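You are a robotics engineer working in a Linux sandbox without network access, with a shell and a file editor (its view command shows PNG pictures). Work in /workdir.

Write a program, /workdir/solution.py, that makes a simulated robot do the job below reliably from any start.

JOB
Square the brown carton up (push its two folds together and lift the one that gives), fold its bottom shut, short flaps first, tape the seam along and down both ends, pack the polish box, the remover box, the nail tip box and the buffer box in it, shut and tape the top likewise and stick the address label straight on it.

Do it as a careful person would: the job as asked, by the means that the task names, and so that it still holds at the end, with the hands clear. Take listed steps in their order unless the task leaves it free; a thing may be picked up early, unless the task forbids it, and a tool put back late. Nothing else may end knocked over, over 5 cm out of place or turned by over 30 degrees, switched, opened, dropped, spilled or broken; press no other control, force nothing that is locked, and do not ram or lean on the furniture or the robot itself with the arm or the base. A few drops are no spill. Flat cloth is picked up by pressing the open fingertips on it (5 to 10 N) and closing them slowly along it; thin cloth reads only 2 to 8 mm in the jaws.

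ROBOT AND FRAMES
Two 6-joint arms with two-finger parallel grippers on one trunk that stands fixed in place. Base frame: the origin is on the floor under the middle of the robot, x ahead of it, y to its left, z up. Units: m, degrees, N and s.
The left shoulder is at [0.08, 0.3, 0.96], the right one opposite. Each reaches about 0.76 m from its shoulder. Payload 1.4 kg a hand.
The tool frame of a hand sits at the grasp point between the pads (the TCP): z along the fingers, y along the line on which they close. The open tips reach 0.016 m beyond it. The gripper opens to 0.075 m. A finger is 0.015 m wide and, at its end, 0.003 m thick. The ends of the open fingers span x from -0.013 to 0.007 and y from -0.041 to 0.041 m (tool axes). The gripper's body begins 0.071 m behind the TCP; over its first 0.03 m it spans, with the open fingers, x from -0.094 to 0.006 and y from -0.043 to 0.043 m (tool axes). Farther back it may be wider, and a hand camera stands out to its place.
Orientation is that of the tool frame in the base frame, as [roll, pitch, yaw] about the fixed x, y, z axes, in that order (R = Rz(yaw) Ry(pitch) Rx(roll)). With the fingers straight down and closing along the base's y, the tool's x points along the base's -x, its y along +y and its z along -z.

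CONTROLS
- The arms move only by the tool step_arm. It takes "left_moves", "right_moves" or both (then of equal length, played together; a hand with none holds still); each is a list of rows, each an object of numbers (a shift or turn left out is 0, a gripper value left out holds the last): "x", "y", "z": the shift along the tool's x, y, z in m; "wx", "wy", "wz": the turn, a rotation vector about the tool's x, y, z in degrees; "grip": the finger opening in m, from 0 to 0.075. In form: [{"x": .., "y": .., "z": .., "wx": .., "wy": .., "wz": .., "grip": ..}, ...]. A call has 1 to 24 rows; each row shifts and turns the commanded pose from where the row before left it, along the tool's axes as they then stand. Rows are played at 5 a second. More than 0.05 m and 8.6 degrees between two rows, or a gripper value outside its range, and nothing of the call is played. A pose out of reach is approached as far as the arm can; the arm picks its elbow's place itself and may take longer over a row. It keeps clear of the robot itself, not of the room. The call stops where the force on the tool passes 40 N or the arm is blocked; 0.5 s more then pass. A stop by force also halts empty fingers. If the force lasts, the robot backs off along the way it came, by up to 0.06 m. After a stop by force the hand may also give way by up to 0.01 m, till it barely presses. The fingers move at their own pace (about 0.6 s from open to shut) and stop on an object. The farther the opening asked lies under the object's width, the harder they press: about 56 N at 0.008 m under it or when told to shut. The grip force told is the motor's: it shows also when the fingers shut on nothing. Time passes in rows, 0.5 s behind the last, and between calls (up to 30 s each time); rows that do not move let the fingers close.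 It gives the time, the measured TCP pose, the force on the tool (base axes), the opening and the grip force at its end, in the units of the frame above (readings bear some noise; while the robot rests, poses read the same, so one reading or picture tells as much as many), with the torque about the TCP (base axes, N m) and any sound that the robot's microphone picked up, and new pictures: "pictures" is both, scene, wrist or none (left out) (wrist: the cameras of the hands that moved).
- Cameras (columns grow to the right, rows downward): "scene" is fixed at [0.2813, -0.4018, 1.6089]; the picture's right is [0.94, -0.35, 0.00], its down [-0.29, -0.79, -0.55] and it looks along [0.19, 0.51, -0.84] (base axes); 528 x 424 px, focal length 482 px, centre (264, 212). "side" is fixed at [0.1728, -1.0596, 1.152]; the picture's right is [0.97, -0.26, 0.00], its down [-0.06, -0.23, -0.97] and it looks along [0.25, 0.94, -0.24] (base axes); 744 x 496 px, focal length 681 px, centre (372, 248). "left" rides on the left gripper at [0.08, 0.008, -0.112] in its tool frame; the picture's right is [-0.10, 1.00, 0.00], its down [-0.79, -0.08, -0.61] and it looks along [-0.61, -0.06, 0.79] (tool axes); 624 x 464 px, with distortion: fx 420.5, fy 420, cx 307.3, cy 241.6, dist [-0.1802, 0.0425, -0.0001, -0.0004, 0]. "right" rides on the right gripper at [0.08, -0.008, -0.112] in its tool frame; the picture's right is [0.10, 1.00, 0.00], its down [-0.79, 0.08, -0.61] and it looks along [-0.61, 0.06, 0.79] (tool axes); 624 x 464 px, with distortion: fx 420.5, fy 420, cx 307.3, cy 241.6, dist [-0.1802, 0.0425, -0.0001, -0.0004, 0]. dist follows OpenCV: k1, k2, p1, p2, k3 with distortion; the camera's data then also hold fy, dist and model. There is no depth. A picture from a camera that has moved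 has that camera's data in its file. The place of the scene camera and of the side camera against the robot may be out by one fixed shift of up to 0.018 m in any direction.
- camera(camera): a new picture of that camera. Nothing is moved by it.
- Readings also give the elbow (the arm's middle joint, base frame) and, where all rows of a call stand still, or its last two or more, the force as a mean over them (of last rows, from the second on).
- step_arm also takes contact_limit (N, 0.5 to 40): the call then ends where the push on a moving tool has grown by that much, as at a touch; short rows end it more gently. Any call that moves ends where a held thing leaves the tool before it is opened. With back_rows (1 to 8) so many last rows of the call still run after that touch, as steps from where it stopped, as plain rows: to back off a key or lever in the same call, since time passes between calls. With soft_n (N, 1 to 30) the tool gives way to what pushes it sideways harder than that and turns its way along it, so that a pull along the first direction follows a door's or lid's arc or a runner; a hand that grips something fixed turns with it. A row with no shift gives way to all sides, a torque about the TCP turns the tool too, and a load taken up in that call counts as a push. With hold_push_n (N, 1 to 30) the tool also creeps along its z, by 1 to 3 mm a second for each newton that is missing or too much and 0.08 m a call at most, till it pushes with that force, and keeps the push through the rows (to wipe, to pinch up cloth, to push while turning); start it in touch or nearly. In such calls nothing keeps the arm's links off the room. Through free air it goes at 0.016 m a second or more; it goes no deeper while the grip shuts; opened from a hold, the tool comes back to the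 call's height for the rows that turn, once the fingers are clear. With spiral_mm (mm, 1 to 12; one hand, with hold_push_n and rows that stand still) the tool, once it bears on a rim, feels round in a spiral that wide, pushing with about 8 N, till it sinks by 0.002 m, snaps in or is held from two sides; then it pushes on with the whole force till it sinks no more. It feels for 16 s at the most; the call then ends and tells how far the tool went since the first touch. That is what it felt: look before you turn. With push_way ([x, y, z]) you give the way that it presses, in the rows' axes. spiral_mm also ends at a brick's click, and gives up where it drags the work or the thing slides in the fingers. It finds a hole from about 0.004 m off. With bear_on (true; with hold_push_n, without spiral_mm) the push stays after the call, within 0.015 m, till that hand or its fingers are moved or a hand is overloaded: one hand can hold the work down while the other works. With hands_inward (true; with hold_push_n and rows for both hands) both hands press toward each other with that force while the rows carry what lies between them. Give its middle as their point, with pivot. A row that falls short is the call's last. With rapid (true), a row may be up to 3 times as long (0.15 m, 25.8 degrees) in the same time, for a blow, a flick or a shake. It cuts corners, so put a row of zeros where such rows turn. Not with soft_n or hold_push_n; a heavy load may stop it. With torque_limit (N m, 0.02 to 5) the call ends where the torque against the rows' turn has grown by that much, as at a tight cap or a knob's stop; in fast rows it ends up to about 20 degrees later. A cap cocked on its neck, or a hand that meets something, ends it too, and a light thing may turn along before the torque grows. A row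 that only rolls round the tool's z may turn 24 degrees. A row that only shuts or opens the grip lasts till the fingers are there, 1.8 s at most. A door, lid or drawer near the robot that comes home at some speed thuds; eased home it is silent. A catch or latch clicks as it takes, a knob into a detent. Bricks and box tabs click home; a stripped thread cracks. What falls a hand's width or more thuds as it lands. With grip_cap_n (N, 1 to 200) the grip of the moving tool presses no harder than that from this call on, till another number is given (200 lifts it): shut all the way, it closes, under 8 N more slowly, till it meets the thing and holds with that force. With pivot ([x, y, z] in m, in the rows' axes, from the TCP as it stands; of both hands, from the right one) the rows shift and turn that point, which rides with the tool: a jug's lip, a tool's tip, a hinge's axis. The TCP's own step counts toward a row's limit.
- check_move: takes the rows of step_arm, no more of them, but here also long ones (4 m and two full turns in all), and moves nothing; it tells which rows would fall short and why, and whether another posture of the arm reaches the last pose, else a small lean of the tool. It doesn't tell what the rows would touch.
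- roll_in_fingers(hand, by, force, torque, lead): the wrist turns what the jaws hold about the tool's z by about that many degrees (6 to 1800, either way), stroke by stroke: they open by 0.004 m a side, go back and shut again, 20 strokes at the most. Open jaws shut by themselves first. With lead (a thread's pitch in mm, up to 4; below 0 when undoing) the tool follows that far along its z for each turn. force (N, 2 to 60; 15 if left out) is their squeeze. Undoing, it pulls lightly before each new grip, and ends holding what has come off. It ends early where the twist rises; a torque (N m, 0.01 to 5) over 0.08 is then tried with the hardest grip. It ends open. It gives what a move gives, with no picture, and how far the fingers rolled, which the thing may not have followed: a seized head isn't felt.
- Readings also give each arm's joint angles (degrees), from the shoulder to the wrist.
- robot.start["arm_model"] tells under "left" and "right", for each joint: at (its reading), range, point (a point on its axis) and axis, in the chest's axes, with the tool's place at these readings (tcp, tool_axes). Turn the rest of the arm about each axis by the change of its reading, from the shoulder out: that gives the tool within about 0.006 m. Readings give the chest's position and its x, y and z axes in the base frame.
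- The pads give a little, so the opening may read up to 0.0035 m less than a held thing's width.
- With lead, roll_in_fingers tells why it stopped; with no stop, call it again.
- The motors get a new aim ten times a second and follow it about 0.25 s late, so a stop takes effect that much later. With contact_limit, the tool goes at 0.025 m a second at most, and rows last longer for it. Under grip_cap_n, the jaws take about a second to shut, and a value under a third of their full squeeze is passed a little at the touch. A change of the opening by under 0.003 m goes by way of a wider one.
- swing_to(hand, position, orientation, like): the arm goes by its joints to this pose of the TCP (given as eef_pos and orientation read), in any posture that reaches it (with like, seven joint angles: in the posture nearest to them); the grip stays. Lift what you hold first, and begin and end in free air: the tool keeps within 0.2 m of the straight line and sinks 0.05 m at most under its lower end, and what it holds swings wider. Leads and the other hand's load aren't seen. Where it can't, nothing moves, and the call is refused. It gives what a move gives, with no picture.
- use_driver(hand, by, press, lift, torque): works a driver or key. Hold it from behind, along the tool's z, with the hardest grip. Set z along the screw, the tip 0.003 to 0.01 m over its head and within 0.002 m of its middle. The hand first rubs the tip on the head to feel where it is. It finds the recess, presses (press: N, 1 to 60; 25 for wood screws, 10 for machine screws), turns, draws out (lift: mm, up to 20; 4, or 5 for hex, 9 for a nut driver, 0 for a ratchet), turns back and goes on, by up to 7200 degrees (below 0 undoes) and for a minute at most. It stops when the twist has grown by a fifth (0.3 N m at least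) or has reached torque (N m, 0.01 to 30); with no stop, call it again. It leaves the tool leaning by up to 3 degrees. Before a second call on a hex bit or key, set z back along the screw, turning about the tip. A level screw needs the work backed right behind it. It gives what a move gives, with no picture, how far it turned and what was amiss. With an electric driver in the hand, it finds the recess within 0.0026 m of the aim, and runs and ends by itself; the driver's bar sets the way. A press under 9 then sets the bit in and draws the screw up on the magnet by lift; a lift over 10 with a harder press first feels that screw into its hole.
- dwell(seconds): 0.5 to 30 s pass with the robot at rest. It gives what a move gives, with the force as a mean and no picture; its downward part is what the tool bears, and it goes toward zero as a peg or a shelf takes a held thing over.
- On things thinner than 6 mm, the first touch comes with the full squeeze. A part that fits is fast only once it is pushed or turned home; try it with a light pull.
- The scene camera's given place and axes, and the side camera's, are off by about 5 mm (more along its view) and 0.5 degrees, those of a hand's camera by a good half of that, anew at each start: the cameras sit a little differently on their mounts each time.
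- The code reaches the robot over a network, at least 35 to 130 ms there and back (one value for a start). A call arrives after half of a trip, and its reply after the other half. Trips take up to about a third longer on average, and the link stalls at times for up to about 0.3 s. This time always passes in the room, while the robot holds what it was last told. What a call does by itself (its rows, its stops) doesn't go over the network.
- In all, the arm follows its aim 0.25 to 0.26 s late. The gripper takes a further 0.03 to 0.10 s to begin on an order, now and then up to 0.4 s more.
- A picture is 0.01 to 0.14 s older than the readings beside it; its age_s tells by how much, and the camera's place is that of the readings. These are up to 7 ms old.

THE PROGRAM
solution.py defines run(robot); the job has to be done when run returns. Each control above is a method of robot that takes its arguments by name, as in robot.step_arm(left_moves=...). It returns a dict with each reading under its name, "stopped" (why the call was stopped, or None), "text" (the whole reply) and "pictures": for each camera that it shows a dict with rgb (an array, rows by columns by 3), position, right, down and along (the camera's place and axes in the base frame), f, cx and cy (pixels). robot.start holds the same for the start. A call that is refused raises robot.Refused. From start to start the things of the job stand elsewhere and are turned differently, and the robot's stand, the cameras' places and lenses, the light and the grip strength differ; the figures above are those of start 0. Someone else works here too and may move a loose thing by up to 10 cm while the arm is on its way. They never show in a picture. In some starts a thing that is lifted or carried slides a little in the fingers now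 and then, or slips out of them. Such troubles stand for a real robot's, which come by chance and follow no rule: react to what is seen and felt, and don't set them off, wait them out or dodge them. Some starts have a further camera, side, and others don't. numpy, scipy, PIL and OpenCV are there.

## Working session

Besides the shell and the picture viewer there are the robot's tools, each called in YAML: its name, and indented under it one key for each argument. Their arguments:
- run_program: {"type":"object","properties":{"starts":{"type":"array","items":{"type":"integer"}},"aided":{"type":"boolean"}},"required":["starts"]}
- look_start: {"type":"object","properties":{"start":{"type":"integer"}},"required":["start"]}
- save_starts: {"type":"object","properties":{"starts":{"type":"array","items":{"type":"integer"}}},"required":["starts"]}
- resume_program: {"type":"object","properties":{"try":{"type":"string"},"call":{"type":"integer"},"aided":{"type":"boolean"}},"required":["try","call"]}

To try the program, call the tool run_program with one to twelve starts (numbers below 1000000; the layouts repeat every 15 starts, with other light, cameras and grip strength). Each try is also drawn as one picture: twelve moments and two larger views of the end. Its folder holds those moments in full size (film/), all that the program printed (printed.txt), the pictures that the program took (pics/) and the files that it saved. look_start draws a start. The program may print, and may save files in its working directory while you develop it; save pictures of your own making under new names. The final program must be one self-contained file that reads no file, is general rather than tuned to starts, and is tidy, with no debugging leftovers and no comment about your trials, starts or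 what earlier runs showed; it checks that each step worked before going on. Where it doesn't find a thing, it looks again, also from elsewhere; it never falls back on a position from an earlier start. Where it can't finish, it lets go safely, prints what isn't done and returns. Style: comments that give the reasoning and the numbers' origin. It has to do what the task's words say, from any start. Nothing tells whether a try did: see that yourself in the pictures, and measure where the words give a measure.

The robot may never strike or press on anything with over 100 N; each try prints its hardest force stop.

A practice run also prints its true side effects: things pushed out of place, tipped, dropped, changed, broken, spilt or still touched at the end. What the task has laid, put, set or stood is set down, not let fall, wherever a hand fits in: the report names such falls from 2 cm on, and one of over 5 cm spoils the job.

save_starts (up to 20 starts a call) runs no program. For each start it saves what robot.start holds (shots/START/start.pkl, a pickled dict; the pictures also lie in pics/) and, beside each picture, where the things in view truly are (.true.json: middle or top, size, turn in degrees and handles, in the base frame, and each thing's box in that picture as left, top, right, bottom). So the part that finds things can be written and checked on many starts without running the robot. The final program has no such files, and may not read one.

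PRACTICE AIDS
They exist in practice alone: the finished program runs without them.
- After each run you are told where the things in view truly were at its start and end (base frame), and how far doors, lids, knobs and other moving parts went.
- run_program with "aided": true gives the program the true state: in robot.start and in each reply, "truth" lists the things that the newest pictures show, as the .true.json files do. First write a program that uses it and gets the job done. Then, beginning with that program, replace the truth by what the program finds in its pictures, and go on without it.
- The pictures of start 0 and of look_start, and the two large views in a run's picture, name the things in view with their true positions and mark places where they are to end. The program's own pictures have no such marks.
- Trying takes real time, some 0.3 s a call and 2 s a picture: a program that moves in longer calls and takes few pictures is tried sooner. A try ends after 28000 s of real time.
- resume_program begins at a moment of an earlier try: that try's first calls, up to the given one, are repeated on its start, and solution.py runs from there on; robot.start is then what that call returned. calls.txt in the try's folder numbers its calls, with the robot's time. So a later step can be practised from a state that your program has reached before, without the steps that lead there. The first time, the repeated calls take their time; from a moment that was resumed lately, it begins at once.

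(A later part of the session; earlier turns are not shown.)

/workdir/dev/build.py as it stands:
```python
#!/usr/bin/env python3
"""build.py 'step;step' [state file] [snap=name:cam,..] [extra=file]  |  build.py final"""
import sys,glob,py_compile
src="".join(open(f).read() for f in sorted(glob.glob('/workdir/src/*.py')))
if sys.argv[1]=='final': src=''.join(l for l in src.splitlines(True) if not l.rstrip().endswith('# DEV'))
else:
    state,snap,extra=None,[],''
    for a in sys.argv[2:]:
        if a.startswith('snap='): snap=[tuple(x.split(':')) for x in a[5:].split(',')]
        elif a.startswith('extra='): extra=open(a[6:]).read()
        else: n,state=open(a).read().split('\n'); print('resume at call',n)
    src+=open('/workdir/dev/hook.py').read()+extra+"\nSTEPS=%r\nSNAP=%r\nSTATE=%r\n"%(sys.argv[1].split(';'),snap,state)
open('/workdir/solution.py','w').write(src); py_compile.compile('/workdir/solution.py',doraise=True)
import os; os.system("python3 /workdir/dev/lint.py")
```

resume_program:
  try: "094_start234"
  call: 387
  aided: true

```text
start 234: the program ran to its end; ended at 841 s after 42 calls; force stops 1, the hardest at 48 N; side effects: none; picture: runs/095_start234/film.png
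truly, at the start (base frame, m): brown carton middle [0.441, -0.099, 0.742], turned -99.0 degrees; polish box middle [0.509, 0.089, 0.763], turned 28.0 degrees; brown carton inside top [0.399, -0.092, 0.818], turned -99.0 degrees; remover box middle [0.469, 0.162, 0.765], turned 28.0 degrees; nail tip box middle [0.617, 0.147, 0.757], turned 28.0 degrees; buffer box middle [0.578, 0.22, 0.759], turned 28.0 degrees; address label middle [0.483, 0.294, 0.821], turned 28.0 degrees; brown carton left bottom flap middle [0.364, -0.057, 0.748], turned to 0.0 degrees (shut 90.0, open 0.0); brown carton front bottom flap middle [0.355, -0.086, 0.742], turned to 0.0 degrees (shut 90.0, open 0.0); green work board middle [0.498, 0.225, 0.743], turned 28.0 degrees; label feeder middle [0.465, 0.328, 0.783], turned 28.0 degrees; brown carton back bottom flap middle [0.333, -0.234, 0.751], turned to 0.0 degrees (shut 90.0, open 0.0); brown carton left wall middle [0.445, -0.069, 0.748], turned to 2.0 degrees (shut 90.0, open 0.0); brown carton right bottom flap middle [0.333, -0.265, 0.744], turned to -0.0 degrees (shut 90.0, open 0.0); brown carton back wall middle [0.419, -0.247, 0.751], turned to 178.0 degrees (shut 90.0, open 0.0); brown carton right wall middle [0.414, -0.277, 0.744], turned to 2.0 degrees (shut 90.0, open 0.0)
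truly, at the end (base frame, m): brown carton middle [0.505, -0.239, 0.79], turned -96.0 degrees; polish box middle [0.41, -0.193, 0.764], turned -6.0 degrees; brown carton inside top [0.428, -0.232, 0.748], turned -96.0 degrees; remover box middle [0.41, -0.27, 0.766], turned 174.0 degrees; nail tip box middle [0.617, 0.147, 0.757], turned 28.0 degrees; buffer box middle [0.578, 0.22, 0.759], turned 28.0 degrees; address label middle [0.483, 0.294, 0.821], turned 28.0 degrees; brown carton back top flap middle [0.35, -0.231, 0.876], turned to -1.0 degrees (shut 90.0, open 0.0); brown carton right top flap middle [0.418, -0.342, 0.872], turned to -1.3 degrees (shut 90.0, open 0.0); brown carton front top flap middle [0.504, -0.239, 0.877], turned to 0.5 degrees (shut 90.0, open 0.0); brown carton left top flap middle [0.438, -0.13, 0.872], turned to 1.4 degrees (shut 90.0, open 0.0); brown carton back wall middle [0.351, -0.231, 0.79], turned to 92.5 degrees (shut 90.0, open 0.0); brown carton right wall middle [0.418, -0.341, 0.79], turned to 87.5 degrees (shut 90.0, open 0.0); brown carton right bottom flap middle [0.42, -0.303, 0.746], turned to 89.7 degrees (shut 90.0, open 0.0); brown carton back bottom flap middle [0.389, -0.235, 0.742], turned to 89.9 degrees (shut 90.0, open 0.0); brown carton left wall middle [0.438, -0.129, 0.79], turned to 87.5 degrees (shut 90.0, open 0.0)
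truly, parts that move: brown carton left bottom flap turns from 90 (shut) to 0 (open) degrees: 0 at the start, -3.8 to 97.9 on the way, 89.7 at the end; brown carton front bottom flap turns from 90 (shut) to 0 (open) degrees: 0 at the start, -1 to 90.3 on the way, 90 at the end; brown carton back bottom flap turns from 90 (shut) to 0 (open) degrees: 0 at the start, 0 to 90.3 on the way, 89.9 at the end; brown carton left wall turns from 90 (shut) to 0 (open) degrees: 2 at the start, 2 to 135 on the way, 87.5 at the end; brown carton right bottom flap turns from 90 (shut) to 0 (open) degrees: -0 at the start, -8.4 to 96.2 on the way, 89.7 at the end; brown carton back wall turns from 90 (shut) to 0 (open) degrees: 178 at the start, 45 to 178 on the way, 92.5 at the end; brown carton right wall turns from 90 (shut) to 0 (open) degrees: 2 at the start, 2 to 135 on the way, 87.5 at the end; brown carton right top flap turns from 90 (shut) to 0 (open) degrees: -0 at the start, -2.7 to 4.4 on the way, -1.3 at the end
C[ 0.428 -0.235  0.79 ] y-5 p-90 r0 w88 bB90 fB90 lB90 bT-1 fT0 lT1 rT-1
```

```bash
cd /workdir; grep -E "push_free|TROUBLE|m1.00|set_down|heard" runs/095_start234/log.txt | cut -c1-150 | uniq -f3 | head -14; cp -r src src_096; python3 dev/build.py final; cp solution.py final_096.py; grep -n -i -E "DEV|truth|open\(|pickle|start [0-9]|layout|trial|run [0-9]|print\(" solution.py; wc -l solution.py
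```

```text
   fit14 seek:1106<find_box:1151 teal m1.00 0.405 -0.029 -14.7 0.0s true ([0.406, -0.031, 0.788], 167.0)
   fit15 seek:1106<find_box:1151 teal m1.00 0.404 -0.029 -14.6 0.0s true ([0.406, -0.031, 0.788], 167.0)
   search push_free:2107<sort_out:2240 0.0019 0.000358 -42.8 77.7 cost 0.00 0.4s
#257 t765 push_free:2109<sort_out:2240 L[.371 .357 1.105] e[-1 0 0] F[-1 1 -1] w0 
#259 t775 push_free:2111<sort_out:2240 L[.403 -.023 .878] e[0 1 0] F[-2 2 -1] w0 
#260 t776 push_free:2111<sort_out:2240 L[.399 -.02 .891] e[0 1 0] F[-1 1 -1] w0 
   fit16 seek:1106<find_box:1151 teal m1.00 0.472 -0.045 -13.0 0.0s true ([0.475, -0.046, 0.759], 168.0)
   fit17 seek:1106<find_box:1151 teal m1.00 0.472 -0.045 -12.6 0.0s true ([0.475, -0.046, 0.759], 168.0)
   fit18 seek:1106<find_box:1151 teal m1.00 0.472 -0.045 -13.0 0.0s true ([0.475, -0.046, 0.759], 168.0)
   fit19 seek:1106<find_box:1151 teal m1.00 0.472 -0.045 -12.6 0.0s true ([0.475, -0.046, 0.759], 168.0)
   fit27 seek:1106<find_box:1151 teal m1.00 0.470 -0.048 -12.0 0.0s true ([0.475, -0.046, 0.759], 168.0)
#277 t806 set_down:2163<hand_over:2188 L[.432 -.039 .765] e[-1 0 1] F[-1 0 0] w37 | C[.428 -.235 .79 ] y-5 p-90 r-0 w88 bB90 fB90 lB90 rB90 bT-1 fT0 l
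#278 t807 set_down:2168<hand_over:2188 L[.433 -.039 .764] e[0 0 0] F[0 0 0] w52 | 
#279 t808 set_down:2169<hand_over:2188 L[.433 -.037 .813] e[0 1 0] F[-1 1 -1] w52 
2485:            print(f"Stopped, as {trouble}. Not done: {', '.join(what for what, _ in steps)}.")
2489:        print(f"The hands could not be cleared, as {trouble}.")
2489 solution.py
```

run_program:
  starts: [103,104,105,106,107,108,109,110,111,112,113,114]

```text
start 103: the program ran to its end; ended at 1223 s after 569 calls; force stops 0; side effects: none; picture: runs/096_start103/film.png
truly, at the start (base frame, m): brown carton middle [0.424, -0.13, 0.742], turned -104.0 degrees; polish box middle [0.322, 0.22, 0.763], turned -88.0 degrees; brown carton inside top [0.383, -0.12, 0.819], turned -104.0 degrees; remover box middle [0.405, 0.223, 0.765], turned -88.0 degrees; nail tip box middle [0.326, 0.097, 0.757], turned -88.0 degrees; buffer box middle [0.409, 0.1, 0.759], turned -88.0 degrees; address label middle [0.518, 0.152, 0.821], turned -88.0 degrees; brown carton left bottom flap middle [0.352, -0.081, 0.748], turned to 0.0 degrees (shut 90.0, open 0.0); brown carton front bottom flap middle [0.341, -0.109, 0.742], turned to 0.1 degrees (shut 90.0, open 0.0); green work board middle [0.449, 0.169, 0.743], turned -88.0 degrees; brown carton left wall middle [0.432, -0.101, 0.748], turned to 2.0 degrees (shut 90.0, open 0.0); brown carton back bottom flap middle [0.304, -0.254, 0.751], turned to 0.0 degrees (shut 90.0, open 0.0); brown carton back wall middle [0.388, -0.275, 0.751], turned to 178.0 degrees (shut 90.0, open 0.0); brown carton right bottom flap middle [0.3, -0.284, 0.744], turned to -0.0 degrees (shut 90.0, open 0.0); label feeder middle [0.556, 0.153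, 0.783], turned -88.0 degrees; brown carton left top flap middle [0.512, -0.121, 0.748], turned to 0.0 degrees (shut 90.0, open 0.0)
truly, at the end (base frame, m): brown carton middle [0.475, -0.173, 0.79], turned -109.0 degrees; address label middle [0.384, -0.093, 0.84], turned 159.0 degrees; brown carton right top flap middle [0.378, -0.215, 0.834], turned to 89.9 degrees (shut 90.0, open 0.0); brown carton right wall middle [0.366, -0.252, 0.79], turned to 87.7 degrees (shut 90.0, open 0.0); brown carton front top flap middle [0.439, -0.161, 0.838], turned to 90.0 degrees (shut 90.0, open 0.0); brown carton back top flap middle [0.364, -0.141, 0.838], turned to 90.2 degrees (shut 90.0, open 0.0); red tape gun middle [0.43, -0.478, 0.775], turned 2.0 degrees; brown carton left top flap middle [0.426, -0.086, 0.834], turned to 89.8 degrees (shut 90.0, open 0.0); brown carton back wall middle [0.328, -0.128, 0.79], turned to 92.3 degrees (shut 90.0, open 0.0); brown work board middle [0.445, -0.482, 0.743], turned -87.0 degrees; green work board middle [0.449, 0.169, 0.743], turned -88.0 degrees
truly, parts that move: brown carton left bottom flap turns from 90 (shut) to 0 (open) degrees: 0 at the start, -5 to 94.6 on the way, 89.7 at the end; brown carton front bottom flap turns from 90 (shut) to 0 (open) degrees: 0.1 at the start, -1.5 to 90.3 on the way, 90 at the end; brown carton left wall turns from 90 (shut) to 0 (open) degrees: 2 at the start, 2 to 135 on the way, 87.7 at the end; brown carton back bottom flap turns from 90 (shut) to 0 (open) degrees: 0 at the start, -1.5 to 90.3 on the way, 90 at the end; brown carton back wall turns from 90 (shut) to 0 (open) degrees: 178 at the start, 45 to 178 on the way, 92.3 at the end; brown carton right bottom flap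 turns from 90 (shut) to 0 (open) degrees: -0 at the start, -9 to 97 on the way, 89.7 at the end; brown carton left top flap turns from 90 (shut) to 0 (open) degrees: 0 at the start, -1.5 to 93.4 on the way, 89.8 at the end; brown carton right wall turns from 90 (shut) to 0 (open) degrees: 2 at the start, 2 to 135 on the way, 87.7 at the end

start 104: the program ran to its end; ended at 1150 s after 568 calls; force stops 0; side effects: none; picture: runs/096_start104/film.png
truly, at the start (base frame, m): brown carton middle [0.509, -0.017, 0.742], turned -106.0 degrees; polish box middle [0.437, 0.236, 0.763], turned -16.0 degrees; brown carton inside top [0.469, -0.005, 0.818], turned -106.0 degrees; remover box middle [0.46, 0.316, 0.765], turned -16.0 degrees; nail tip box middle [0.556, 0.202, 0.757], turned -16.0 degrees; buffer box middle [0.579, 0.282, 0.759], turned -16.0 degrees; address label middle [0.563, 0.401, 0.821], turned -16.0 degrees; brown carton back bottom flap middle [0.385, -0.137, 0.751], turned to 0.0 degrees (shut 90.0, open 0.0); brown carton right bottom flap middle [0.38, -0.167, 0.744], turned to -0.0 degrees (shut 90.0, open 0.0); brown carton front bottom flap middle [0.426, 0.007, 0.742], turned to 0.0 degrees (shut 90.0, open 0.0); brown carton left bottom flap middle [0.438, 0.035, 0.748], turned to 0.0 degrees (shut 90.0, open 0.0); brown carton back wall middle [0.468, -0.161, 0.751], turned to 178.0 degrees (shut 90.0, open 0.0); brown carton right wall middle [0.459, -0.19, 0.744], turned to 2.0 degrees (shut 90.0, open 0.0); brown carton left wall middle [0.518, 0.012, 0.748], turned to 2.0 degrees (shut 90.0, open 0.0); brown carton back top flap middle [0.551, -0.185, 0.751], turned to 0.0 degrees (shut 90.0, open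 0.0); brown carton right top flap middle [0.538, -0.213, 0.744], turned to -0.0 degrees (shut 90.0, open 0.0)
truly, at the end (base frame, m): brown carton middle [0.544, -0.046, 0.79], turned -71.0 degrees; address label middle [0.425, -0.039, 0.84], turned -162.0 degrees; brown carton right top flap middle [0.494, -0.136, 0.834], turned to 89.9 degrees (shut 90.0, open 0.0); red tape gun middle [0.501, -0.375, 0.775], turned -1.0 degrees; brown carton back top flap middle [0.435, -0.084, 0.838], turned to 90.2 degrees (shut 90.0, open 0.0); brown carton right wall middle [0.506, -0.173, 0.79], turned to 89.7 degrees (shut 90.0, open 0.0); brown work board middle [0.511, -0.38, 0.743], turned -91.0 degrees; brown carton back wall middle [0.399, -0.096, 0.79], turned to 90.3 degrees (shut 90.0, open 0.0); label feeder middle [0.573, 0.438, 0.783], turned -16.0 degrees; green work board middle [0.525, 0.341, 0.743], turned -16.0 degrees; brown carton front top flap middle [0.508, -0.059, 0.838], turned to 90.0 degrees (shut 90.0, open 0.0)
truly, parts that move: brown carton back bottom flap turns from 90 (shut) to 0 (open) degrees: 0 at the start, -1.9 to 90.3 on the way, 90 at the end; brown carton right bottom flap turns from 90 (shut) to 0 (open) degrees: -0 at the start, -0 to 97.5 on the way, 89.7 at the end; brown carton front bottom flap turns from 90 (shut) to 0 (open) degrees: 0 at the start, -0.3 to 90.3 on the way, 90 at the end; brown carton left bottom flap turns from 90 (shut) to 0 (open) degrees: 0 at the start, -3.4 to 96.8 on the way, 89.7 at the end; brown carton back wall turns from 90 (shut) to 0 (open) degrees: 178 at the start, 45 to 178 on the way, 90.3 at the end; brown carton right wall turns from 90 (shut) to 0 (open) degrees: 2 at the start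, 2 to 135 on the way, 89.7 at the end; brown carton left wall turns from 90 (shut) to 0 (open) degrees: 2 at the start, 2 to 135 on the way, 89.7 at the end; brown carton back top flap turns from 90 (shut) to 0 (open) degrees: 0 at the start, -2.9 to 90.3 on the way, 90.2 at the end

start 105: the program ran to its end; ended at 1225 s after 615 calls; force stops 0; side effects: none; picture: runs/096_start105/film.png
truly, at the start (base frame, m): brown carton middle [0.475, 0.01, 0.742], turned -90.0 degrees; polish box middle [0.404, 0.431, 0.763], turned -95.0 degrees; brown carton inside top [0.432, 0.01, 0.818], turned -90.0 degrees; remover box middle [0.487, 0.424, 0.765], turned -95.0 degrees; nail tip box middle [0.394, 0.308, 0.757], turned -95.0 degrees; buffer box middle [0.477, 0.302, 0.759], turned -95.0 degrees; address label middle [0.59, 0.34, 0.821], turned -95.0 degrees; brown carton left bottom flap middle [0.392, 0.04, 0.748], turned to 0.0 degrees (shut 90.0, open 0.0); brown carton front bottom flap middle [0.388, 0.01, 0.742], turned to 0.0 degrees (shut 90.0, open 0.0); brown carton back bottom flap middle [0.388, -0.14, 0.751], turned to 0.0 degrees (shut 90.0, open 0.0); brown carton left wall middle [0.475, 0.04, 0.748], turned to 2.0 degrees (shut 90.0, open 0.0); brown carton right bottom flap middle [0.392, -0.17, 0.744], turned to -0.0 degrees (shut 90.0, open 0.0); brown carton back wall middle [0.475, -0.14, 0.751], turned to 178.0 degrees (shut 90.0, open 0.0); brown carton right wall middle [0.475, -0.17, 0.744], turned to 2.0 degrees (shut 90.0, open 0.0); brown carton left top flap middle [0.557, 0.04, 0.748], turned to 0.0 degrees (shut 90.0, open 0.0); brown carton front top flap middle [0.561, 0.01, 0.742], turned to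 0.0 degrees (shut 90.0, open 0.0)
truly, at the end (base frame, m): brown carton middle [0.489, 0.052, 0.79], turned -64.0 degrees; address label middle [0.37, 0.044, 0.84], turned -156.0 degrees; red tape gun middle [0.49, -0.353, 0.775], turned 0.0 degrees; brown carton left top flap middle [0.39, 0.08, 0.834], turned to 89.8 degrees (shut 90.0, open 0.0); brown work board middle [0.5, -0.36, 0.743], turned -90.0 degrees; brown carton left wall middle [0.374, 0.115, 0.79], turned to 90.1 degrees (shut 90.0, open 0.0); green work board middle [0.524, 0.366, 0.743], turned -95.0 degrees; brown carton right top flap middle [0.45, -0.043, 0.834], turned to 89.9 degrees (shut 90.0, open 0.0); brown carton front top flap middle [0.455, 0.035, 0.838], turned to 90.0 degrees (shut 90.0, open 0.0); label feeder middle [0.628, 0.337, 0.783], turned -95.0 degrees; brown carton right wall middle [0.466, -0.078, 0.79], turned to 90.1 degrees (shut 90.0, open 0.0)
truly, parts that move: brown carton left bottom flap turns from 90 (shut) to 0 (open) degrees: 0 at the start, -4.1 to 100.4 on the way, 89.7 at the end; brown carton front bottom flap turns from 90 (shut) to 0 (open) degrees: 0 at the start, 0 to 90.3 on the way, 90 at the end; brown carton back bottom flap turns from 90 (shut) to 0 (open) degrees: 0 at the start, 0 to 90.3 on the way, 90 at the end; brown carton left wall turns from 90 (shut) to 0 (open) degrees: 2 at the start, 2 to 135 on the way, 90.1 at the end; brown carton right bottom flap turns from 90 (shut) to 0 (open) degrees: -0 at the start, -7.7 to 96 on the way, 89.7 at the end; brown carton back wall turns from 90 (shut) to 0 (open) degrees: 178 at the start, 45 to 178 on the way, 89.9 at the end; brown carton right wall turns from 90 (shut) to 0 (open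) degrees: 2 at the start, 2 to 135 on the way, 90.1 at the end; brown carton left top flap turns from 90 (shut) to 0 (open) degrees: 0 at the start, -0.3 to 97.7 on the way, 89.8 at the end

start 106: the program ran to its end; ended at 1271 s after 602 calls; force stops 0; side effects: none; picture: runs/096_start106/film.png
truly, at the start (base frame, m): brown carton middle [0.499, -0.104, 0.742], turned -88.0 degrees; polish box middle [0.562, 0.319, 0.763], turned 178.0 degrees; brown carton inside top [0.457, -0.106, 0.818], turned -88.0 degrees; remover box middle [0.559, 0.236, 0.765], turned 178.0 degrees; nail tip box middle [0.439, 0.323, 0.757], turned 178.0 degrees; buffer box middle [0.436, 0.24, 0.759], turned 178.0 degrees; address label middle [0.481, 0.129, 0.821], turned 178.0 degrees; label feeder middle [0.48, 0.091, 0.783], turned 178.0 degrees; brown carton left bottom flap middle [0.416, -0.077, 0.748], turned to 0.0 degrees (shut 90.0, open 0.0); brown carton front bottom flap middle [0.413, -0.107, 0.742], turned to 0.0 degrees (shut 90.0, open 0.0); green work board middle [0.503, 0.196, 0.743], turned 178.0 degrees; brown carton left wall middle [0.498, -0.074, 0.748], turned to 2.0 degrees (shut 90.0, open 0.0); brown carton back bottom flap middle [0.418, -0.257, 0.751], turned to 0.0 degrees (shut 90.0, open 0.0); brown carton right bottom flap middle [0.423, -0.287, 0.744], turned to -0.0 degrees (shut 90.0, open 0.0); brown carton back wall middle [0.504, -0.254, 0.751], turned to 178.0 degrees (shut 90.0, open 0.0); brown carton left top flap middle [0.58, -0.071, 0.748], turned to 0.0 degrees (shut 90.0, open 0.0)
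truly, at the end (base frame, m): brown carton middle [0.542, -0.232, 0.79], turned -112.0 degrees; address label middle [0.457, -0.157, 0.84], turned 155.0 degrees; brown carton right top flap middle [0.443, -0.268, 0.834], turned to 89.8 degrees (shut 90.0, open 0.0); brown carton back top flap middle [0.433, -0.193, 0.838], turned to 90.1 degrees (shut 90.0, open 0.0); brown carton right wall middle [0.43, -0.304, 0.79], turned to 87.8 degrees (shut 90.0, open 0.0); brown carton front top flap middle [0.507, -0.217, 0.838], turned to 90.1 degrees (shut 90.0, open 0.0); brown carton back wall middle [0.398, -0.179, 0.79], turned to 92.2 degrees (shut 90.0, open 0.0); brown carton left top flap middle [0.497, -0.142, 0.834], turned to 89.8 degrees (shut 90.0, open 0.0); red tape gun middle [0.554, -0.45, 0.775], turned 7.0 degrees; green work board middle [0.503, 0.196, 0.743], turned 178.0 degrees; brown work board middle [0.555, -0.457, 0.743], turned -84.0 degrees; brown carton left wall middle [0.511, -0.106, 0.79], turned to 87.8 degrees (shut 90.0, open 0.0); label feeder middle [0.48, 0.091, 0.783], turned 178.0 degrees
truly, parts that move: brown carton left bottom flap turns from 90 (shut) to 0 (open) degrees: 0 at the start, -1.7 to 99.7 on the way, 89.7 at the end; brown carton front bottom flap turns from 90 (shut) to 0 (open) degrees: 0 at the start, -1.3 to 90.3 on the way, 90 at the end; brown carton left wall turns from 90 (shut) to 0 (open) degrees: 2 at the start, 2 to 135 on the way, 87.8 at the end; brown carton back bottom flap turns from 90 (shut) to 0 (open) degrees: 0 at the start, -1.5 to 90.3 on the way, 90 at the end; brown carton right bottom flap turns from 90 (shut) to 0 (open) degrees: -0 at the start, -6.5 to 100.1 on the way, 89.7 at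 the end; brown carton back wall turns from 90 (shut) to 0 (open) degrees: 178 at the start, 45 to 178 on the way, 92.2 at the end; brown carton left top flap turns from 90 (shut) to 0 (open) degrees: 0 at the start, -1.2 to 99.3 on the way, 89.8 at the end; brown carton right wall turns from 90 (shut) to 0 (open) degrees: 2 at the start, 2 to 135 on the way, 87.8 at the end

start 107: the program ran to its end; ended at 1191 s after 565 calls; force stops 0; side effects: none; picture: runs/096_start107/film.png
truly, at the start (base frame, m): brown carton middle [0.525, -0.09, 0.742], turned -90.0 degrees; polish box middle [0.627, 0.389, 0.763], turned -178.0 degrees; brown carton inside top [0.482, -0.09, 0.818], turned -90.0 degrees; remover box middle [0.63, 0.306, 0.765], turned -178.0 degrees; nail tip box middle [0.504, 0.384, 0.757], turned -178.0 degrees; buffer box middle [0.507, 0.301, 0.759], turned -178.0 degrees; address label middle [0.56, 0.193, 0.821], turned -178.0 degrees; brown carton left bottom flap middle [0.442, -0.06, 0.748], turned to 0.0 degrees (shut 90.0, open 0.0); brown carton front bottom flap middle [0.438, -0.09, 0.742], turned to 0.0 degrees (shut 90.0, open 0.0); label feeder middle [0.561, 0.156, 0.783], turned -178.0 degrees; brown carton back bottom flap middle [0.438, -0.24, 0.751], turned to 0.0 degrees (shut 90.0, open 0.0); brown carton left wall middle [0.525, -0.06, 0.748], turned to 2.0 degrees (shut 90.0, open 0.0); green work board middle [0.577, 0.262, 0.743], turned -178.0 degrees; brown carton right bottom flap middle [0.442, -0.27, 0.744], turned to -0.0 degrees (shut 90.0, open 0.0); brown carton back wall middle [0.525, -0.24, 0.751], turned to 178.0 degrees (shut 90.0, open 0.0); brown carton left top flap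 middle [0.607, -0.06, 0.748], turned to 0.0 degrees (shut 90.0, open 0.0)
truly, at the end (base frame, m): brown carton middle [0.539, -0.119, 0.79], turned -116.0 degrees; address label middle [0.447, -0.052, 0.84], turned 152.0 degrees; brown carton right top flap middle [0.438, -0.15, 0.834], turned to 89.9 degrees (shut 90.0, open 0.0); brown carton right wall middle [0.423, -0.185, 0.79], turned to 87.7 degrees (shut 90.0, open 0.0); brown carton back top flap middle [0.433, -0.075, 0.838], turned to 90.2 degrees (shut 90.0, open 0.0); brown carton front top flap middle [0.505, -0.103, 0.838], turned to 90.0 degrees (shut 90.0, open 0.0); red tape gun middle [0.544, -0.453, 0.775], turned 1.0 degrees; brown work board middle [0.55, -0.46, 0.743], turned -90.0 degrees; brown carton back wall middle [0.398, -0.058, 0.79], turned to 92.3 degrees (shut 90.0, open 0.0)
truly, parts that move: brown carton left bottom flap turns from 90 (shut) to 0 (open) degrees: 0 at the start, -4.1 to 96.7 on the way, 89.7 at the end; brown carton front bottom flap turns from 90 (shut) to 0 (open) degrees: 0 at the start, -1.5 to 90.3 on the way, 90 at the end; brown carton back bottom flap turns from 90 (shut) to 0 (open) degrees: 0 at the start, -1.5 to 90.3 on the way, 90 at the end; brown carton left wall turns from 90 (shut) to 0 (open) degrees: 2 at the start, 2 to 135.1 on the way, 87.7 at the end; brown carton right bottom flap turns from 90 (shut) to 0 (open) degrees: -0 at the start, -5.1 to 95.5 on the way, 89.7 at the end; brown carton back wall turns from 90 (shut) to 0 (open) degrees: 178 at the start, 45 to 178 on the way, 92.3 at the end; brown carton left top flap turns from 90 (shut) to 0 (open) degrees: 0 at the start, -1.5 to 94.8 on the way, 89.9 at the end; brown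 carton right wall turns from 90 (shut) to 0 (open) degrees: 2 at the start, 2 to 135.1 on the way, 87.7 at the end

start 108: the program ran to its end; ended at 1376 s after 652 calls; force stops 0; side effects: none; picture: runs/096_start108/film.png
truly, at the start (base frame, m): brown carton middle [0.328, -0.053, 0.742], turned -78.0 degrees; polish box middle [0.563, 0.154, 0.763], turned 85.0 degrees; brown carton inside top [0.287, -0.062, 0.818], turned -78.0 degrees; remover box middle [0.48, 0.161, 0.765], turned 85.0 degrees; nail tip box middle [0.573, 0.276, 0.757], turned 85.0 degrees; buffer box middle [0.491, 0.283, 0.759], turned 85.0 degrees; address label middle [0.377, 0.245, 0.821], turned 85.0 degrees; label feeder middle [0.339, 0.248, 0.783], turned 85.0 degrees; brown carton left wall middle [0.322, -0.024, 0.748], turned to 2.0 degrees (shut 90.0, open 0.0); brown carton back wall middle [0.36, -0.2, 0.751], turned to 178.0 degrees (shut 90.0, open 0.0); brown carton front bottom flap middle [0.244, -0.071, 0.742], turned to 0.0 degrees (shut 90.0, open 0.0); brown carton left bottom flap middle [0.241, -0.041, 0.748], turned to 0.0 degrees (shut 90.0, open 0.0); brown carton back bottom flap middle [0.275, -0.218, 0.751], turned to 0.0 degrees (shut 90.0, open 0.0); green work board middle [0.443, 0.219, 0.743], turned 85.0 degrees; brown carton front top flap middle [0.413, -0.035, 0.742], turned to 0.0 degrees (shut 90.0, open 0.0); brown carton left top flap middle [0.402, -0.006, 0.748], turned to 0.0 degrees (shut 90.0, open 0.0)
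truly, at the end (base frame, m): brown carton middle [0.414, -0.098, 0.79], turned -43.0 degrees; brown carton inside top [0.362, -0.153, 0.748], turned -43.0 degrees; address label middle [0.343, -0.188, 0.84], turned 47.0 degrees; brown carton right top flap middle [0.412, -0.202, 0.834], turned to 89.7 degrees (shut 90.0, open 0.0); brown carton back top flap middle [0.337, -0.184, 0.838], turned to 90.0 degrees (shut 90.0, open 0.0); label feeder middle [0.339, 0.248, 0.783], turned 85.0 degrees; red tape gun middle [0.324, -0.447, 0.775], turned 1.0 degrees; brown carton back wall middle [0.311, -0.212, 0.79], turned to 91.3 degrees (shut 90.0, open 0.0); brown carton front top flap middle [0.388, -0.125, 0.838], turned to 89.9 degrees (shut 90.0, open 0.0); brown carton right wall middle [0.44, -0.228, 0.79], turned to 88.7 degrees (shut 90.0, open 0.0); brown carton left top flap middle [0.313, -0.107, 0.834], turned to 89.7 degrees (shut 90.0, open 0.0); brown work board middle [0.337, -0.45, 0.743], turned -88.0 degrees; green work board middle [0.443, 0.219, 0.743], turned 85.0 degrees; leaflet middle [0.636, -0.243, 0.873], turned -90.0 degrees; brown carton left wall middle [0.285, -0.081, 0.79], turned to 88.7 degrees (shut 90.0, open 0.0)
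truly, parts that move: brown carton left wall turns from 90 (shut) to 0 (open) degrees: 2 at the start, 2 to 135 on the way, 88.7 at the end; brown carton back wall turns from 90 (shut) to 0 (open) degrees: 178 at the start, 45 to 178 on the way, 91.3 at the end; brown carton front bottom flap turns from 90 (shut) to 0 (open) degrees: 0 at the start, -2.4 to 90.3 on the way, 90 at the end; brown carton left bottom flap turns from 90 (shut) to 0 (open) degrees: 0 at the start, -3.4 to 94.5 on the way, 89.7 at the end; brown carton back bottom flap turns from 90 (shut) to 0 (open) degrees: 0 at the start, -4 to 90.3 on the way, 90 at the end; brown carton front top flap turns from 90 (shut) to 0 (open) degrees: 0 at the start, 0 to 90.3 on the way, 89.9 at the end; brown carton left top flap turns from 90 (shut) to 0 (open) degrees: 0 at the start, -0.8 to 96.9 on the way, 89.7 at the end; brown carton right bottom flap turns from 90 (shut) to 0 (open) degrees: -0 at the start, -2.8 to 97.7 on the way, 89.7 at the end

start 109: the program ran to its end; ended at 1306 s after 625 calls; force stops 0; side effects: none; picture: runs/096_start109/film.png
truly, at the start (base frame, m): brown carton middle [0.455, -0.071, 0.742], turned -72.0 degrees; polish box middle [0.424, 0.329, 0.763], turned -77.0 degrees; brown carton inside top [0.415, -0.084, 0.818], turned -72.0 degrees; remover box middle [0.505, 0.347, 0.765], turned -77.0 degrees; nail tip box middle [0.451, 0.209, 0.757], turned -77.0 degrees; buffer box middle [0.532, 0.227, 0.759], turned -77.0 degrees; address label middle [0.629, 0.298, 0.821], turned -77.0 degrees; brown carton left bottom flap middle [0.367, -0.068, 0.748], turned to 0.0 degrees (shut 90.0, open 0.0); brown carton front bottom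 flap middle [0.373, -0.098, 0.742], turned to 0.0 degrees (shut 90.0, open 0.0); brown carton left wall middle [0.445, -0.043, 0.748], turned to 2.0 degrees (shut 90.0, open 0.0); brown carton back bottom flap middle [0.419, -0.24, 0.751], turned to 0.0 degrees (shut 90.0, open 0.0); brown carton left top flap middle [0.524, -0.017, 0.748], turned to 0.0 degrees (shut 90.0, open 0.0); brown carton front top flap middle [0.537, -0.045, 0.742], turned to 0.0 degrees (shut 90.0, open 0.0); brown carton right bottom flap middle [0.432, -0.268, 0.744], turned to -0.0 degrees (shut 90.0, open 0.0); brown carton back wall middle [0.501, -0.214, 0.751], turned to 178.0 degrees (shut 90.0, open 0.0); brown carton right wall middle [0.51, -0.243, 0.744], turned to 2.0 degrees (shut 90.0, open 0.0)
truly, at the end (base frame, m): brown carton middle [0.55, -0.071, 0.79], turned -100.0 degrees; address label middle [0.448, -0.009, 0.84], turned 169.0 degrees; brown carton right top flap middle [0.462, -0.125, 0.834], turned to 89.8 degrees (shut 90.0, open 0.0); brown carton right wall middle [0.455, -0.163, 0.79], turned to 89.6 degrees (shut 90.0, open 0.0); red tape gun middle [0.501, -0.436, 0.775], turned 0.0 degrees; brown carton back top flap middle [0.436, -0.051, 0.838], turned to 90.1 degrees (shut 90.0, open 0.0); brown work board middle [0.508, -0.446, 0.743], turned -91.0 degrees; green work board middle [0.558, 0.302, 0.743], turned -77.0 degrees; brown carton front top flap middle [0.512, -0.064, 0.838], turned to 90.0 degrees (shut 90.0, open 0.0)
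truly, parts that move: brown carton left bottom flap turns from 90 (shut) to 0 (open) degrees: 0 at the start, -3 to 98.9 on the way, 89.7 at the end; brown carton front bottom flap turns from 90 (shut) to 0 (open) degrees: 0 at the start, -1.5 to 90.3 on the way, 90 at the end; brown carton left wall turns from 90 (shut) to 0 (open) degrees: 2 at the start, 2 to 135 on the way, 89.6 at the end; brown carton back bottom flap turns from 90 (shut) to 0 (open) degrees: 0 at the start, -1.5 to 90.3 on the way, 90 at the end; brown carton left top flap turns from 90 (shut) to 0 (open) degrees: 0 at the start, -0.3 to 92.9 on the way, 89.8 at the end; brown carton front top flap turns from 90 (shut) to 0 (open) degrees: 0 at the start, -0.2 to 90.3 on the way, 90 at the end; brown carton right bottom flap turns from 90 (shut) to 0 (open) degrees: -0 at the start, -6.5 to 96.3 on the way, 89.7 at the end; brown carton back wall turns from 90 (shut) to 0 (open) degrees: 178 at the start, 45 to 178 on the way, 90.4 at the end

start 110: the program ran to its end; ended at 1145 s after 573 calls; force stops 0; side effects: none; picture: runs/096_start110/film.png
truly, at the start (base frame, m): brown carton middle [0.482, -0.076, 0.742], turned -98.0 degrees; polish box middle [0.369, 0.24, 0.763], turned -91.0 degrees; brown carton inside top [0.44, -0.07, 0.818], turned -98.0 degrees; remover box middle [0.452, 0.239, 0.765], turned -91.0 degrees; nail tip box middle [0.366, 0.117, 0.757], turned -91.0 degrees; buffer box middle [0.449, 0.116, 0.759], turned -91.0 degrees; address label middle [0.56, 0.162, 0.821], turned -91.0 degrees; brown carton front bottom flap middle [0.396, -0.064, 0.742], turned to 0.0 degrees (shut 90.0, open 0.0); green work board middle [0.493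, 0.183, 0.743], turned -91.0 degrees; brown carton left bottom flap middle [0.405, -0.034, 0.748], turned to 0.0 degrees (shut 90.0, open 0.0); brown carton back bottom flap middle [0.374, -0.212, 0.751], turned to 0.0 degrees (shut 90.0, open 0.0); brown carton right bottom flap middle [0.374, -0.242, 0.744], turned to -0.0 degrees (shut 90.0, open 0.0); brown carton left wall middle [0.486, -0.046, 0.748], turned to 2.0 degrees (shut 90.0, open 0.0); brown carton back wall middle [0.46, -0.225, 0.751], turned to 178.0 degrees (shut 90.0, open 0.0); label feeder middle [0.598, 0.161, 0.783], turned -91.0 degrees; brown carton right wall middle [0.455, -0.255, 0.744], turned to 2.0 degrees (shut 90.0, open 0.0)
truly, at the end (base frame, m): brown carton middle [0.492, -0.152, 0.79], turned -106.0 degrees; address label middle [0.397, -0.075, 0.84], turned 163.0 degrees; brown carton right top flap middle [0.398, -0.199, 0.834], turned to 89.8 degrees (shut 90.0, open 0.0); brown carton right wall middle [0.389, -0.236, 0.79], turned to 88.7 degrees (shut 90.0, open 0.0); brown carton back top flap middle [0.38, -0.124, 0.838], turned to 90.1 degrees (shut 90.0, open 0.0); brown carton front top flap middle [0.455, -0.142, 0.838], turned to 90.0 degrees (shut 90.0, open 0.0); red tape gun middle [0.477, -0.46, 0.775], turned -2.0 degrees; brown carton back wall middle [0.343, -0.113, 0.79], turned to 91.3 degrees (shut 90.0, open 0.0); brown carton left top flap middle [0.437, -0.067, 0.834], turned to 89.8 degrees (shut 90.0, open 0.0); brown work board middle [0.487, -0.464, 0.743], turned -93.0 degrees; green work board middle [0.493, 0.183, 0.743], turned -91.0 degrees; brown carton back bottom flap middle [0.38, -0.124, 0.742], turned to 90.0 degrees (shut 90.0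, open 0.0); brown carton front bottom flap middle [0.455, -0.142, 0.742], turned to 90.0 degrees (shut 90.0, open 0.0)
truly, parts that move: brown carton front bottom flap turns from 90 (shut) to 0 (open) degrees: 0 at the start, -0.4 to 90.3 on the way, 90 at the end; brown carton left bottom flap turns from 90 (shut) to 0 (open) degrees: 0 at the start, -3.1 to 97.1 on the way, 89.7 at the end; brown carton back bottom flap turns from 90 (shut) to 0 (open) degrees: 0 at the start, 0 to 90.3 on the way, 90 at the end; brown carton right bottom flap turns from 90 (shut) to 0 (open) degrees: -0 at the start, -2.8 to 98.8 on the way, 89.7 at the end; brown carton left wall turns from 90 (shut) to 0 (open) degrees: 2 at the start, 2 to 135 on the way, 88.7 at the end; brown carton back wall turns from 90 (shut) to 0 (open) degrees: 178 at the start, 45 to 178 on the way, 91.3 at the end; brown carton right wall turns from 90 (shut) to 0 (open) degrees: 2 at the start, 2 to 135 on the way, 88.7 at the end; brown carton right top flap turns from 90 (shut) to 0 (open) degrees: -0 at the start, -1.6 to 95.3 on the way, 89.8 at the end

start 111: the program ran to its end; ended at 1211 s after 575 calls; force stops 0; side effects: none; picture: runs/096_start111/film.png
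truly, at the start (base frame, m): brown carton middle [0.379, -0.102, 0.742], turned -99.0 degrees; polish box middle [0.382, 0.11, 0.763], turned -14.0 degrees; brown carton inside top [0.338, -0.096, 0.818], turned -99.0 degrees; remover box middle [0.402, 0.191, 0.765], turned -14.0 degrees; nail tip box middle [0.502, 0.081, 0.757], turned -14.0 degrees; buffer box middle [0.522, 0.162, 0.759], turned -14.0 degrees; address label middle [0.501, 0.28, 0.821], turned -14.0 degrees; brown carton front bottom flap middle [0.294, -0.088, 0.742], turned to 0.0 degrees (shut 90.0, open 0.0); brown carton left bottom flap middle [0.303, -0.059, 0.748], turned to 0.0 degrees (shut 90.0, open 0.0); brown carton left wall middle [0.384, -0.073, 0.748], turned to 2.0 degrees (shut 90.0, open 0.0); brown carton back bottom flap middle [0.27, -0.236, 0.751], turned to 0.0 degrees (shut 90.0, open 0.0); brown carton back wall middle [0.355, -0.25, 0.751], turned to 178.0 degrees (shut 90.0, open 0.0); green work board middle [0.466, 0.219, 0.743], turned -14.0 degrees; brown carton right bottom flap middle [0.269, -0.267, 0.744], turned to -0.0 degrees (shut 90.0, open 0.0); brown carton right wall middle [0.35, -0.28, 0.744], turned to 2.0 degrees (shut 90.0, open 0.0); brown carton left top flap middle [0.466, -0.086, 0.748], turned to 0.0 degrees (shut 90.0, open 0.0)
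truly, at the end (base frame, m): brown carton middle [0.471, -0.164, 0.79], turned -83.0 degrees; brown carton inside top [0.395, -0.174, 0.748], turned -83.0 degrees; address label middle [0.358, -0.138, 0.84], turned -172.0 degrees; brown carton right top flap middle [0.403, -0.246, 0.834], turned to 89.8 degrees (shut 90.0, open 0.0); brown carton back top flap middle [0.357, -0.185, 0.838], turned to 90.1 degrees (shut 90.0, open 0.0); brown carton right wall middle [0.409, -0.283, 0.79], turned to 87.6 degrees (shut 90.0, open 0.0); brown carton front top flap middle [0.433, -0.169, 0.838], turned to 90.1 degrees (shut 90.0, open 0.0); brown carton back wall middle [0.319, -0.19, 0.79], turned to 92.4 degrees (shut 90.0, open 0.0); brown carton left top flap middle [0.388, -0.109, 0.834], turned to 89.8 degrees (shut 90.0, open 0.0); label feeder middle [0.51, 0.317, 0.783], turned -14.0 degrees; red tape gun middle [0.449, -0.496, 0.775], turned -5.0 degrees; brown work board middle [0.454, -0.498, 0.743], turned -96.0 degrees; green work board middle [0.466, 0.219, 0.743], turned -14.0 degrees; brown carton left wall middle [0.381, -0.071, 0.79], turned to 87.6 degrees (shut 90.0, open 0.0)
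truly, parts that move: brown carton front bottom flap turns from 90 (shut) to 0 (open) degrees: 0 at the start, -0.7 to 90.3 on the way, 90 at the end; brown carton left bottom flap turns from 90 (shut) to 0 (open) degrees: 0 at the start, -5.2 to 97.7 on the way, 89.7 at the end; brown carton left wall turns from 90 (shut) to 0 (open) degrees: 2 at the start, 2 to 135 on the way, 87.6 at the end; brown carton back bottom flap turns from 90 (shut) to 0 (open) degrees: 0 at the start, -1.5 to 90.3 on the way, 90 at the end; brown carton back wall turns from 90 (shut) to 0 (open) degrees: 178 at the start, 45 to 178 on the way, 92.4 at the end; brown carton right bottom flap turns from 90 (shut) to 0 (open) degrees: -0 at the start, -9.2 to 95.1 on the way, 89.7 at the end; brown carton right wall turns from 90 (shut) to 0 (open) degrees: 2 at the start, 2 to 135 on the way, 87.6 at the end; brown carton left top flap turns from 90 (shut) to 0 (open) degrees: 0 at the start, -1.3 to 96.1 on the way, 89.8 at the end

start 112: the program ran to its end; ended at 1337 s after 637 calls; force stops 0; side effects: none; picture: runs/096_start112/film.png
truly, at the start (base frame, m): brown carton middle [0.502, -0.121, 0.742], turned -67.0 degrees; polish box middle [0.523, 0.099, 0.763], turned 9.0 degrees; brown carton inside top [0.464, -0.137, 0.818], turned -67.0 degrees; remover box middle [0.51, 0.181, 0.765], turned 9.0 degrees; nail tip box middle [0.645, 0.119, 0.757], turned 9.0 degrees; buffer box middle [0.632, 0.201, 0.759], turned 9.0 degrees; address label middle [0.567, 0.302, 0.821], turned 9.0 degrees; brown carton left bottom flap middle [0.415, -0.125, 0.748], turned to 0.0 degrees (shut 90.0, open 0.0); brown carton front bottom flap middle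 [0.423, -0.154, 0.742], turned to 0.0 degrees (shut 90.0, open 0.0); brown carton left wall middle [0.491, -0.093, 0.748], turned to 2.0 degrees (shut 90.0, open 0.0); brown carton back bottom flap middle [0.481, -0.292, 0.751], turned to 0.0 degrees (shut 90.0, open 0.0); brown carton right bottom flap middle [0.496, -0.319, 0.744], turned to -0.0 degrees (shut 90.0, open 0.0); brown carton back wall middle [0.561, -0.259, 0.751], turned to 178.0 degrees (shut 90.0, open 0.0); green work board middle [0.558, 0.232, 0.743], turned 9.0 degrees; brown carton left top flap middle [0.567, -0.061, 0.748], turned to 0.0 degrees (shut 90.0, open 0.0); brown carton front top flap middle [0.582, -0.087, 0.742], turned to 0.0 degrees (shut 90.0, open 0.0)
truly, at the end (base frame, m): brown carton middle [0.53, -0.072, 0.79], turned -51.0 degrees; address label middle [0.424, -0.116, 0.84], turned -142.0 degrees; brown carton back top flap middle [0.441, -0.147, 0.838], turned to 90.1 degrees (shut 90.0, open 0.0); brown carton right top flap middle [0.513, -0.175, 0.834], turned to 89.7 degrees (shut 90.0, open 0.0); brown carton back wall middle [0.411, -0.171, 0.79], turned to 91.0 degrees (shut 90.0, open 0.0); brown carton right wall middle [0.537, -0.205, 0.79], turned to 89.0 degrees (shut 90.0, open 0.0); red tape gun middle [0.519, -0.479, 0.775], turned -7.0 degrees; brown carton front top flap middle [0.5, -0.096, 0.838], turned to 90.0 degrees (shut 90.0, open 0.0); label feeder middle [0.561, 0.339, 0.783], turned 9.0 degrees; brown carton left top flap middle [0.428, -0.068, 0.834], turned to 89.7 degrees (shut 90.0, open 0.0); brown work board middle [0.541, -0.499, 0.743], turned -96.0 degrees; brown carton back bottom flap middle [0.441, -0.147, 0.742], turned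 to 90.0 degrees (shut 90.0, open 0.0); green work board middle [0.558, 0.232, 0.743], turned 9.0 degrees; brown carton left wall middle [0.403, -0.039, 0.79], turned to 89.0 degrees (shut 90.0, open 0.0)
truly, parts that move: brown carton left bottom flap turns from 90 (shut) to 0 (open) degrees: 0 at the start, -3.2 to 97 on the way, 89.7 at the end; brown carton front bottom flap turns from 90 (shut) to 0 (open) degrees: 0 at the start, -1.1 to 90.3 on the way, 90 at the end; brown carton left wall turns from 90 (shut) to 0 (open) degrees: 2 at the start, 2 to 135 on the way, 89 at the end; brown carton back bottom flap turns from 90 (shut) to 0 (open) degrees: 0 at the start, -2.5 to 90.3 on the way, 90 at the end; brown carton right bottom flap turns from 90 (shut) to 0 (open) degrees: -0 at the start, -7.9 to 97 on the way, 89.7 at the end; brown carton back wall turns from 90 (shut) to 0 (open) degrees: 178 at the start, 45 to 178 on the way, 91 at the end; brown carton left top flap turns from 90 (shut) to 0 (open) degrees: 0 at the start, -2.1 to 93.6 on the way, 89.7 at the end; brown carton front top flap turns from 90 (shut) to 0 (open) degrees: 0 at the start, -0.1 to 90.3 on the way, 90 at the end

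start 113: the program ran to its end; ended at 1277 s after 602 calls; force stops 0; side effects: none; picture: runs/096_start113/film.png
truly, at the start (base frame, m): brown carton middle [0.408, -0.027, 0.742], turned -79.0 degrees; polish box middle [0.51, 0.195, 0.763], turned 72.0 degrees; brown carton inside top [0.367, -0.035, 0.818], turned -79.0 degrees; remover box middle [0.431, 0.22, 0.765], turned 72.0 degrees; nail tip box middle [0.548, 0.312, 0.757], turned 72.0 degrees; buffer box middle [0.469, 0.338, 0.759], turned 72.0 degrees; address label middle [0.349, 0.326, 0.821], turned 72.0 degrees; label feeder middle [0.313, 0.337, 0.783], turned 72.0 degrees; green work board middle [0.408, 0.286, 0.743], turned 72.0 degrees; brown carton left bottom flap middle [0.321, -0.014, 0.748], turned to 0.0 degrees (shut 90.0, open 0.0); brown carton front bottom flap middle [0.323, -0.044, 0.742], turned to 0.0 degrees (shut 90.0, open 0.0); brown carton left wall middle [0.402, 0.002, 0.748], turned to 2.0 degrees (shut 90.0, open 0.0); brown carton back bottom flap middle [0.352, -0.191, 0.751], turned to 0.0 degrees (shut 90.0, open 0.0); brown carton right bottom flap middle [0.362, -0.22, 0.744], turned to -0.0 degrees (shut 90.0, open 0.0); brown carton back wall middle [0.437, -0.174, 0.751], turned to 178.0 degrees (shut 90.0, open 0.0); brown carton left top flap middle [0.483, 0.018, 0.748], turned to 0.0 degrees (shut 90.0, open 0.0)
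truly, at the end (base frame, m): brown carton middle [0.393, -0.091, 0.79], turned -52.0 degrees; brown carton inside top [0.333, -0.139, 0.748], turned -52.0 degrees; address label middle [0.318, -0.181, 0.84], turned 38.0 degrees; brown carton right top flap middle [0.375, -0.193, 0.834], turned to 89.7 degrees (shut 90.0, open 0.0); label feeder middle [0.313, 0.337, 0.783], turned 72.0 degrees; brown carton back top flap middle [0.303, -0.164, 0.838], turned to 90.0 degrees (shut 90.0, open 0.0); red tape gun middle [0.382, -0.421, 0.775], turned 8.0 degrees; brown carton right wall middle [0.399, -0.223, 0.79], turned to 89.4 degrees (shut 90.0, open 0.0); brown carton front top flap middle [0.363, -0.115, 0.838], turned to 89.9 degrees (shut 90.0, open 0.0); brown carton back wall middle [0.273, -0.187, 0.79], turned to 90.6 degrees (shut 90.0, open 0.0); green work board middle [0.408, 0.286, 0.743], turned 72.0 degrees; brown work board middle [0.393, -0.43, 0.743], turned -82.0 degrees; brown carton left top flap middle [0.291, -0.085, 0.834], turned to 89.7 degrees (shut 90.0, open 0.0); brown carton back bottom flap middle [0.303, -0.164, 0.742], turned to 90.0 degrees (shut 90.0, open 0.0)
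truly, parts that move: brown carton left bottom flap turns from 90 (shut) to 0 (open) degrees: 0 at the start, -2.1 to 95.9 on the way, 89.7 at the end; brown carton front bottom flap turns from 90 (shut) to 0 (open) degrees: 0 at the start, -1.3 to 90.3 on the way, 90 at the end; brown carton left wall turns from 90 (shut) to 0 (open) degrees: 2 at the start, 2 to 135 on the way, 89.4 at the end; brown carton back bottom flap turns from 90 (shut) to 0 (open) degrees: 0 at the start, -2.3 to 90.3 on the way, 90 at the end; brown carton right bottom flap turns from 90 (shut) to 0 (open) degrees: -0 at the start, -4.4 to 99.4 on the way, 89.7 at the end; brown carton back wall turns from 90 (shut) to 0 (open) degrees: 178 at the start, 45 to 178 on the way, 90.6 at the end; brown carton left top flap turns from 90 (shut) to 0 (open) degrees: 0 at the start, -0.5 to 91.1 on the way, 89.7 at the end; brown carton right top flap turns from 90 (shut) to 0 (open) degrees: -0 at the start, -3.2 to 93.8 on the way, 89.7 at the end

start 114: the program ran to its end; ended at 1172 s after 586 calls; force stops 0; side effects: none; picture: runs/096_start114/film.png
truly, at the start (base frame, m): brown carton middle [0.441, -0.099, 0.742], turned -98.0 degrees; polish box middle [0.509, 0.089, 0.763], turned 28.0 degrees; brown carton inside top [0.399, -0.092, 0.818], turned -98.0 degrees; remover box middle [0.469, 0.162, 0.765], turned 28.0 degrees; nail tip box middle [0.617, 0.147, 0.757], turned 28.0 degrees; buffer box middle [0.578, 0.22, 0.759], turned 28.0 degrees; address label middle [0.483, 0.295, 0.821], turned 28.0 degrees; brown carton front bottom flap middle [0.355, -0.086, 0.742], turned to 0.0 degrees (shut 90.0, open 0.0); brown carton left bottom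 flap middle [0.364, -0.057, 0.748], turned to 0.0 degrees (shut 90.0, open 0.0); brown carton back bottom flap middle [0.333, -0.234, 0.751], turned to 0.0 degrees (shut 90.0, open 0.0); brown carton right bottom flap middle [0.333, -0.264, 0.744], turned to -0.0 degrees (shut 90.0, open 0.0); brown carton left wall middle [0.445, -0.069, 0.748], turned to 2.0 degrees (shut 90.0, open 0.0); brown carton back wall middle [0.419, -0.247, 0.751], turned to 178.0 degrees (shut 90.0, open 0.0); brown carton right wall middle [0.414, -0.277, 0.744], turned to 2.0 degrees (shut 90.0, open 0.0); brown carton left top flap middle [0.527, -0.081, 0.748], turned to 0.0 degrees (shut 90.0, open 0.0); brown carton front top flap middle [0.526, -0.111, 0.742], turned to 0.0 degrees (shut 90.0, open 0.0)
truly, at the end (base frame, m): brown carton middle [0.559, -0.212, 0.79], turned -135.0 degrees; brown carton inside top [0.505, -0.158, 0.748], turned -135.0 degrees; address label middle [0.469, -0.145, 0.84], turned -48.0 degrees; brown carton right top flap middle [0.454, -0.208, 0.834], turned to 89.7 degrees (shut 90.0, open 0.0); label feeder middle [0.465, 0.328, 0.783], turned 28.0 degrees; brown carton right wall middle [0.427, -0.236, 0.79], turned to 87.7 degrees (shut 90.0, open 0.0); brown carton front top flap middle [0.532, -0.185, 0.838], turned to 90.0 degrees (shut 90.0, open 0.0); brown carton back top flap middle [0.474, -0.135, 0.838], turned to 90.0 degrees (shut 90.0, open 0.0); red tape gun middle [0.489, -0.449, 0.775], turned 4.0 degrees; green work board middle [0.498, 0.225, 0.743], turned 28.0 degrees; brown work board middle [0.503, -0.449, 0.743], turned -87.0 degrees; brown carton back wall middle [0.447, -0.108, 0.79], turned to 92.3 degrees (shut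 90.0, open 0.0); brown carton left top flap middle [0.553, -0.112, 0.834], turned to 89.7 degrees (shut 90.0, open 0.0)
truly, parts that move: brown carton front bottom flap turns from 90 (shut) to 0 (open) degrees: 0 at the start, -2.7 to 90.3 on the way, 90 at the end; brown carton left bottom flap turns from 90 (shut) to 0 (open) degrees: 0 at the start, -0.9 to 99.4 on the way, 89.7 at the end; brown carton back bottom flap turns from 90 (shut) to 0 (open) degrees: 0 at the start, 0 to 90.3 on the way, 90 at the end; brown carton right bottom flap turns from 90 (shut) to 0 (open) degrees: -0 at the start, -9.8 to 97.9 on the way, 89.7 at the end; brown carton left wall turns from 90 (shut) to 0 (open) degrees: 2 at the start, 2 to 135 on the way, 87.7 at the end; brown carton back wall turns from 90 (shut) to 0 (open) degrees: 178 at the start, 45 to 178 on the way, 92.3 at the end; brown carton right wall turns from 90 (shut) to 0 (open) degrees: 2 at the start, 2 to 135 on the way, 87.7 at the end; brown carton left top flap turns from 90 (shut) to 0 (open) degrees: 0 at the start, -1.4 to 93.6 on the way, 89.7 at the end
```

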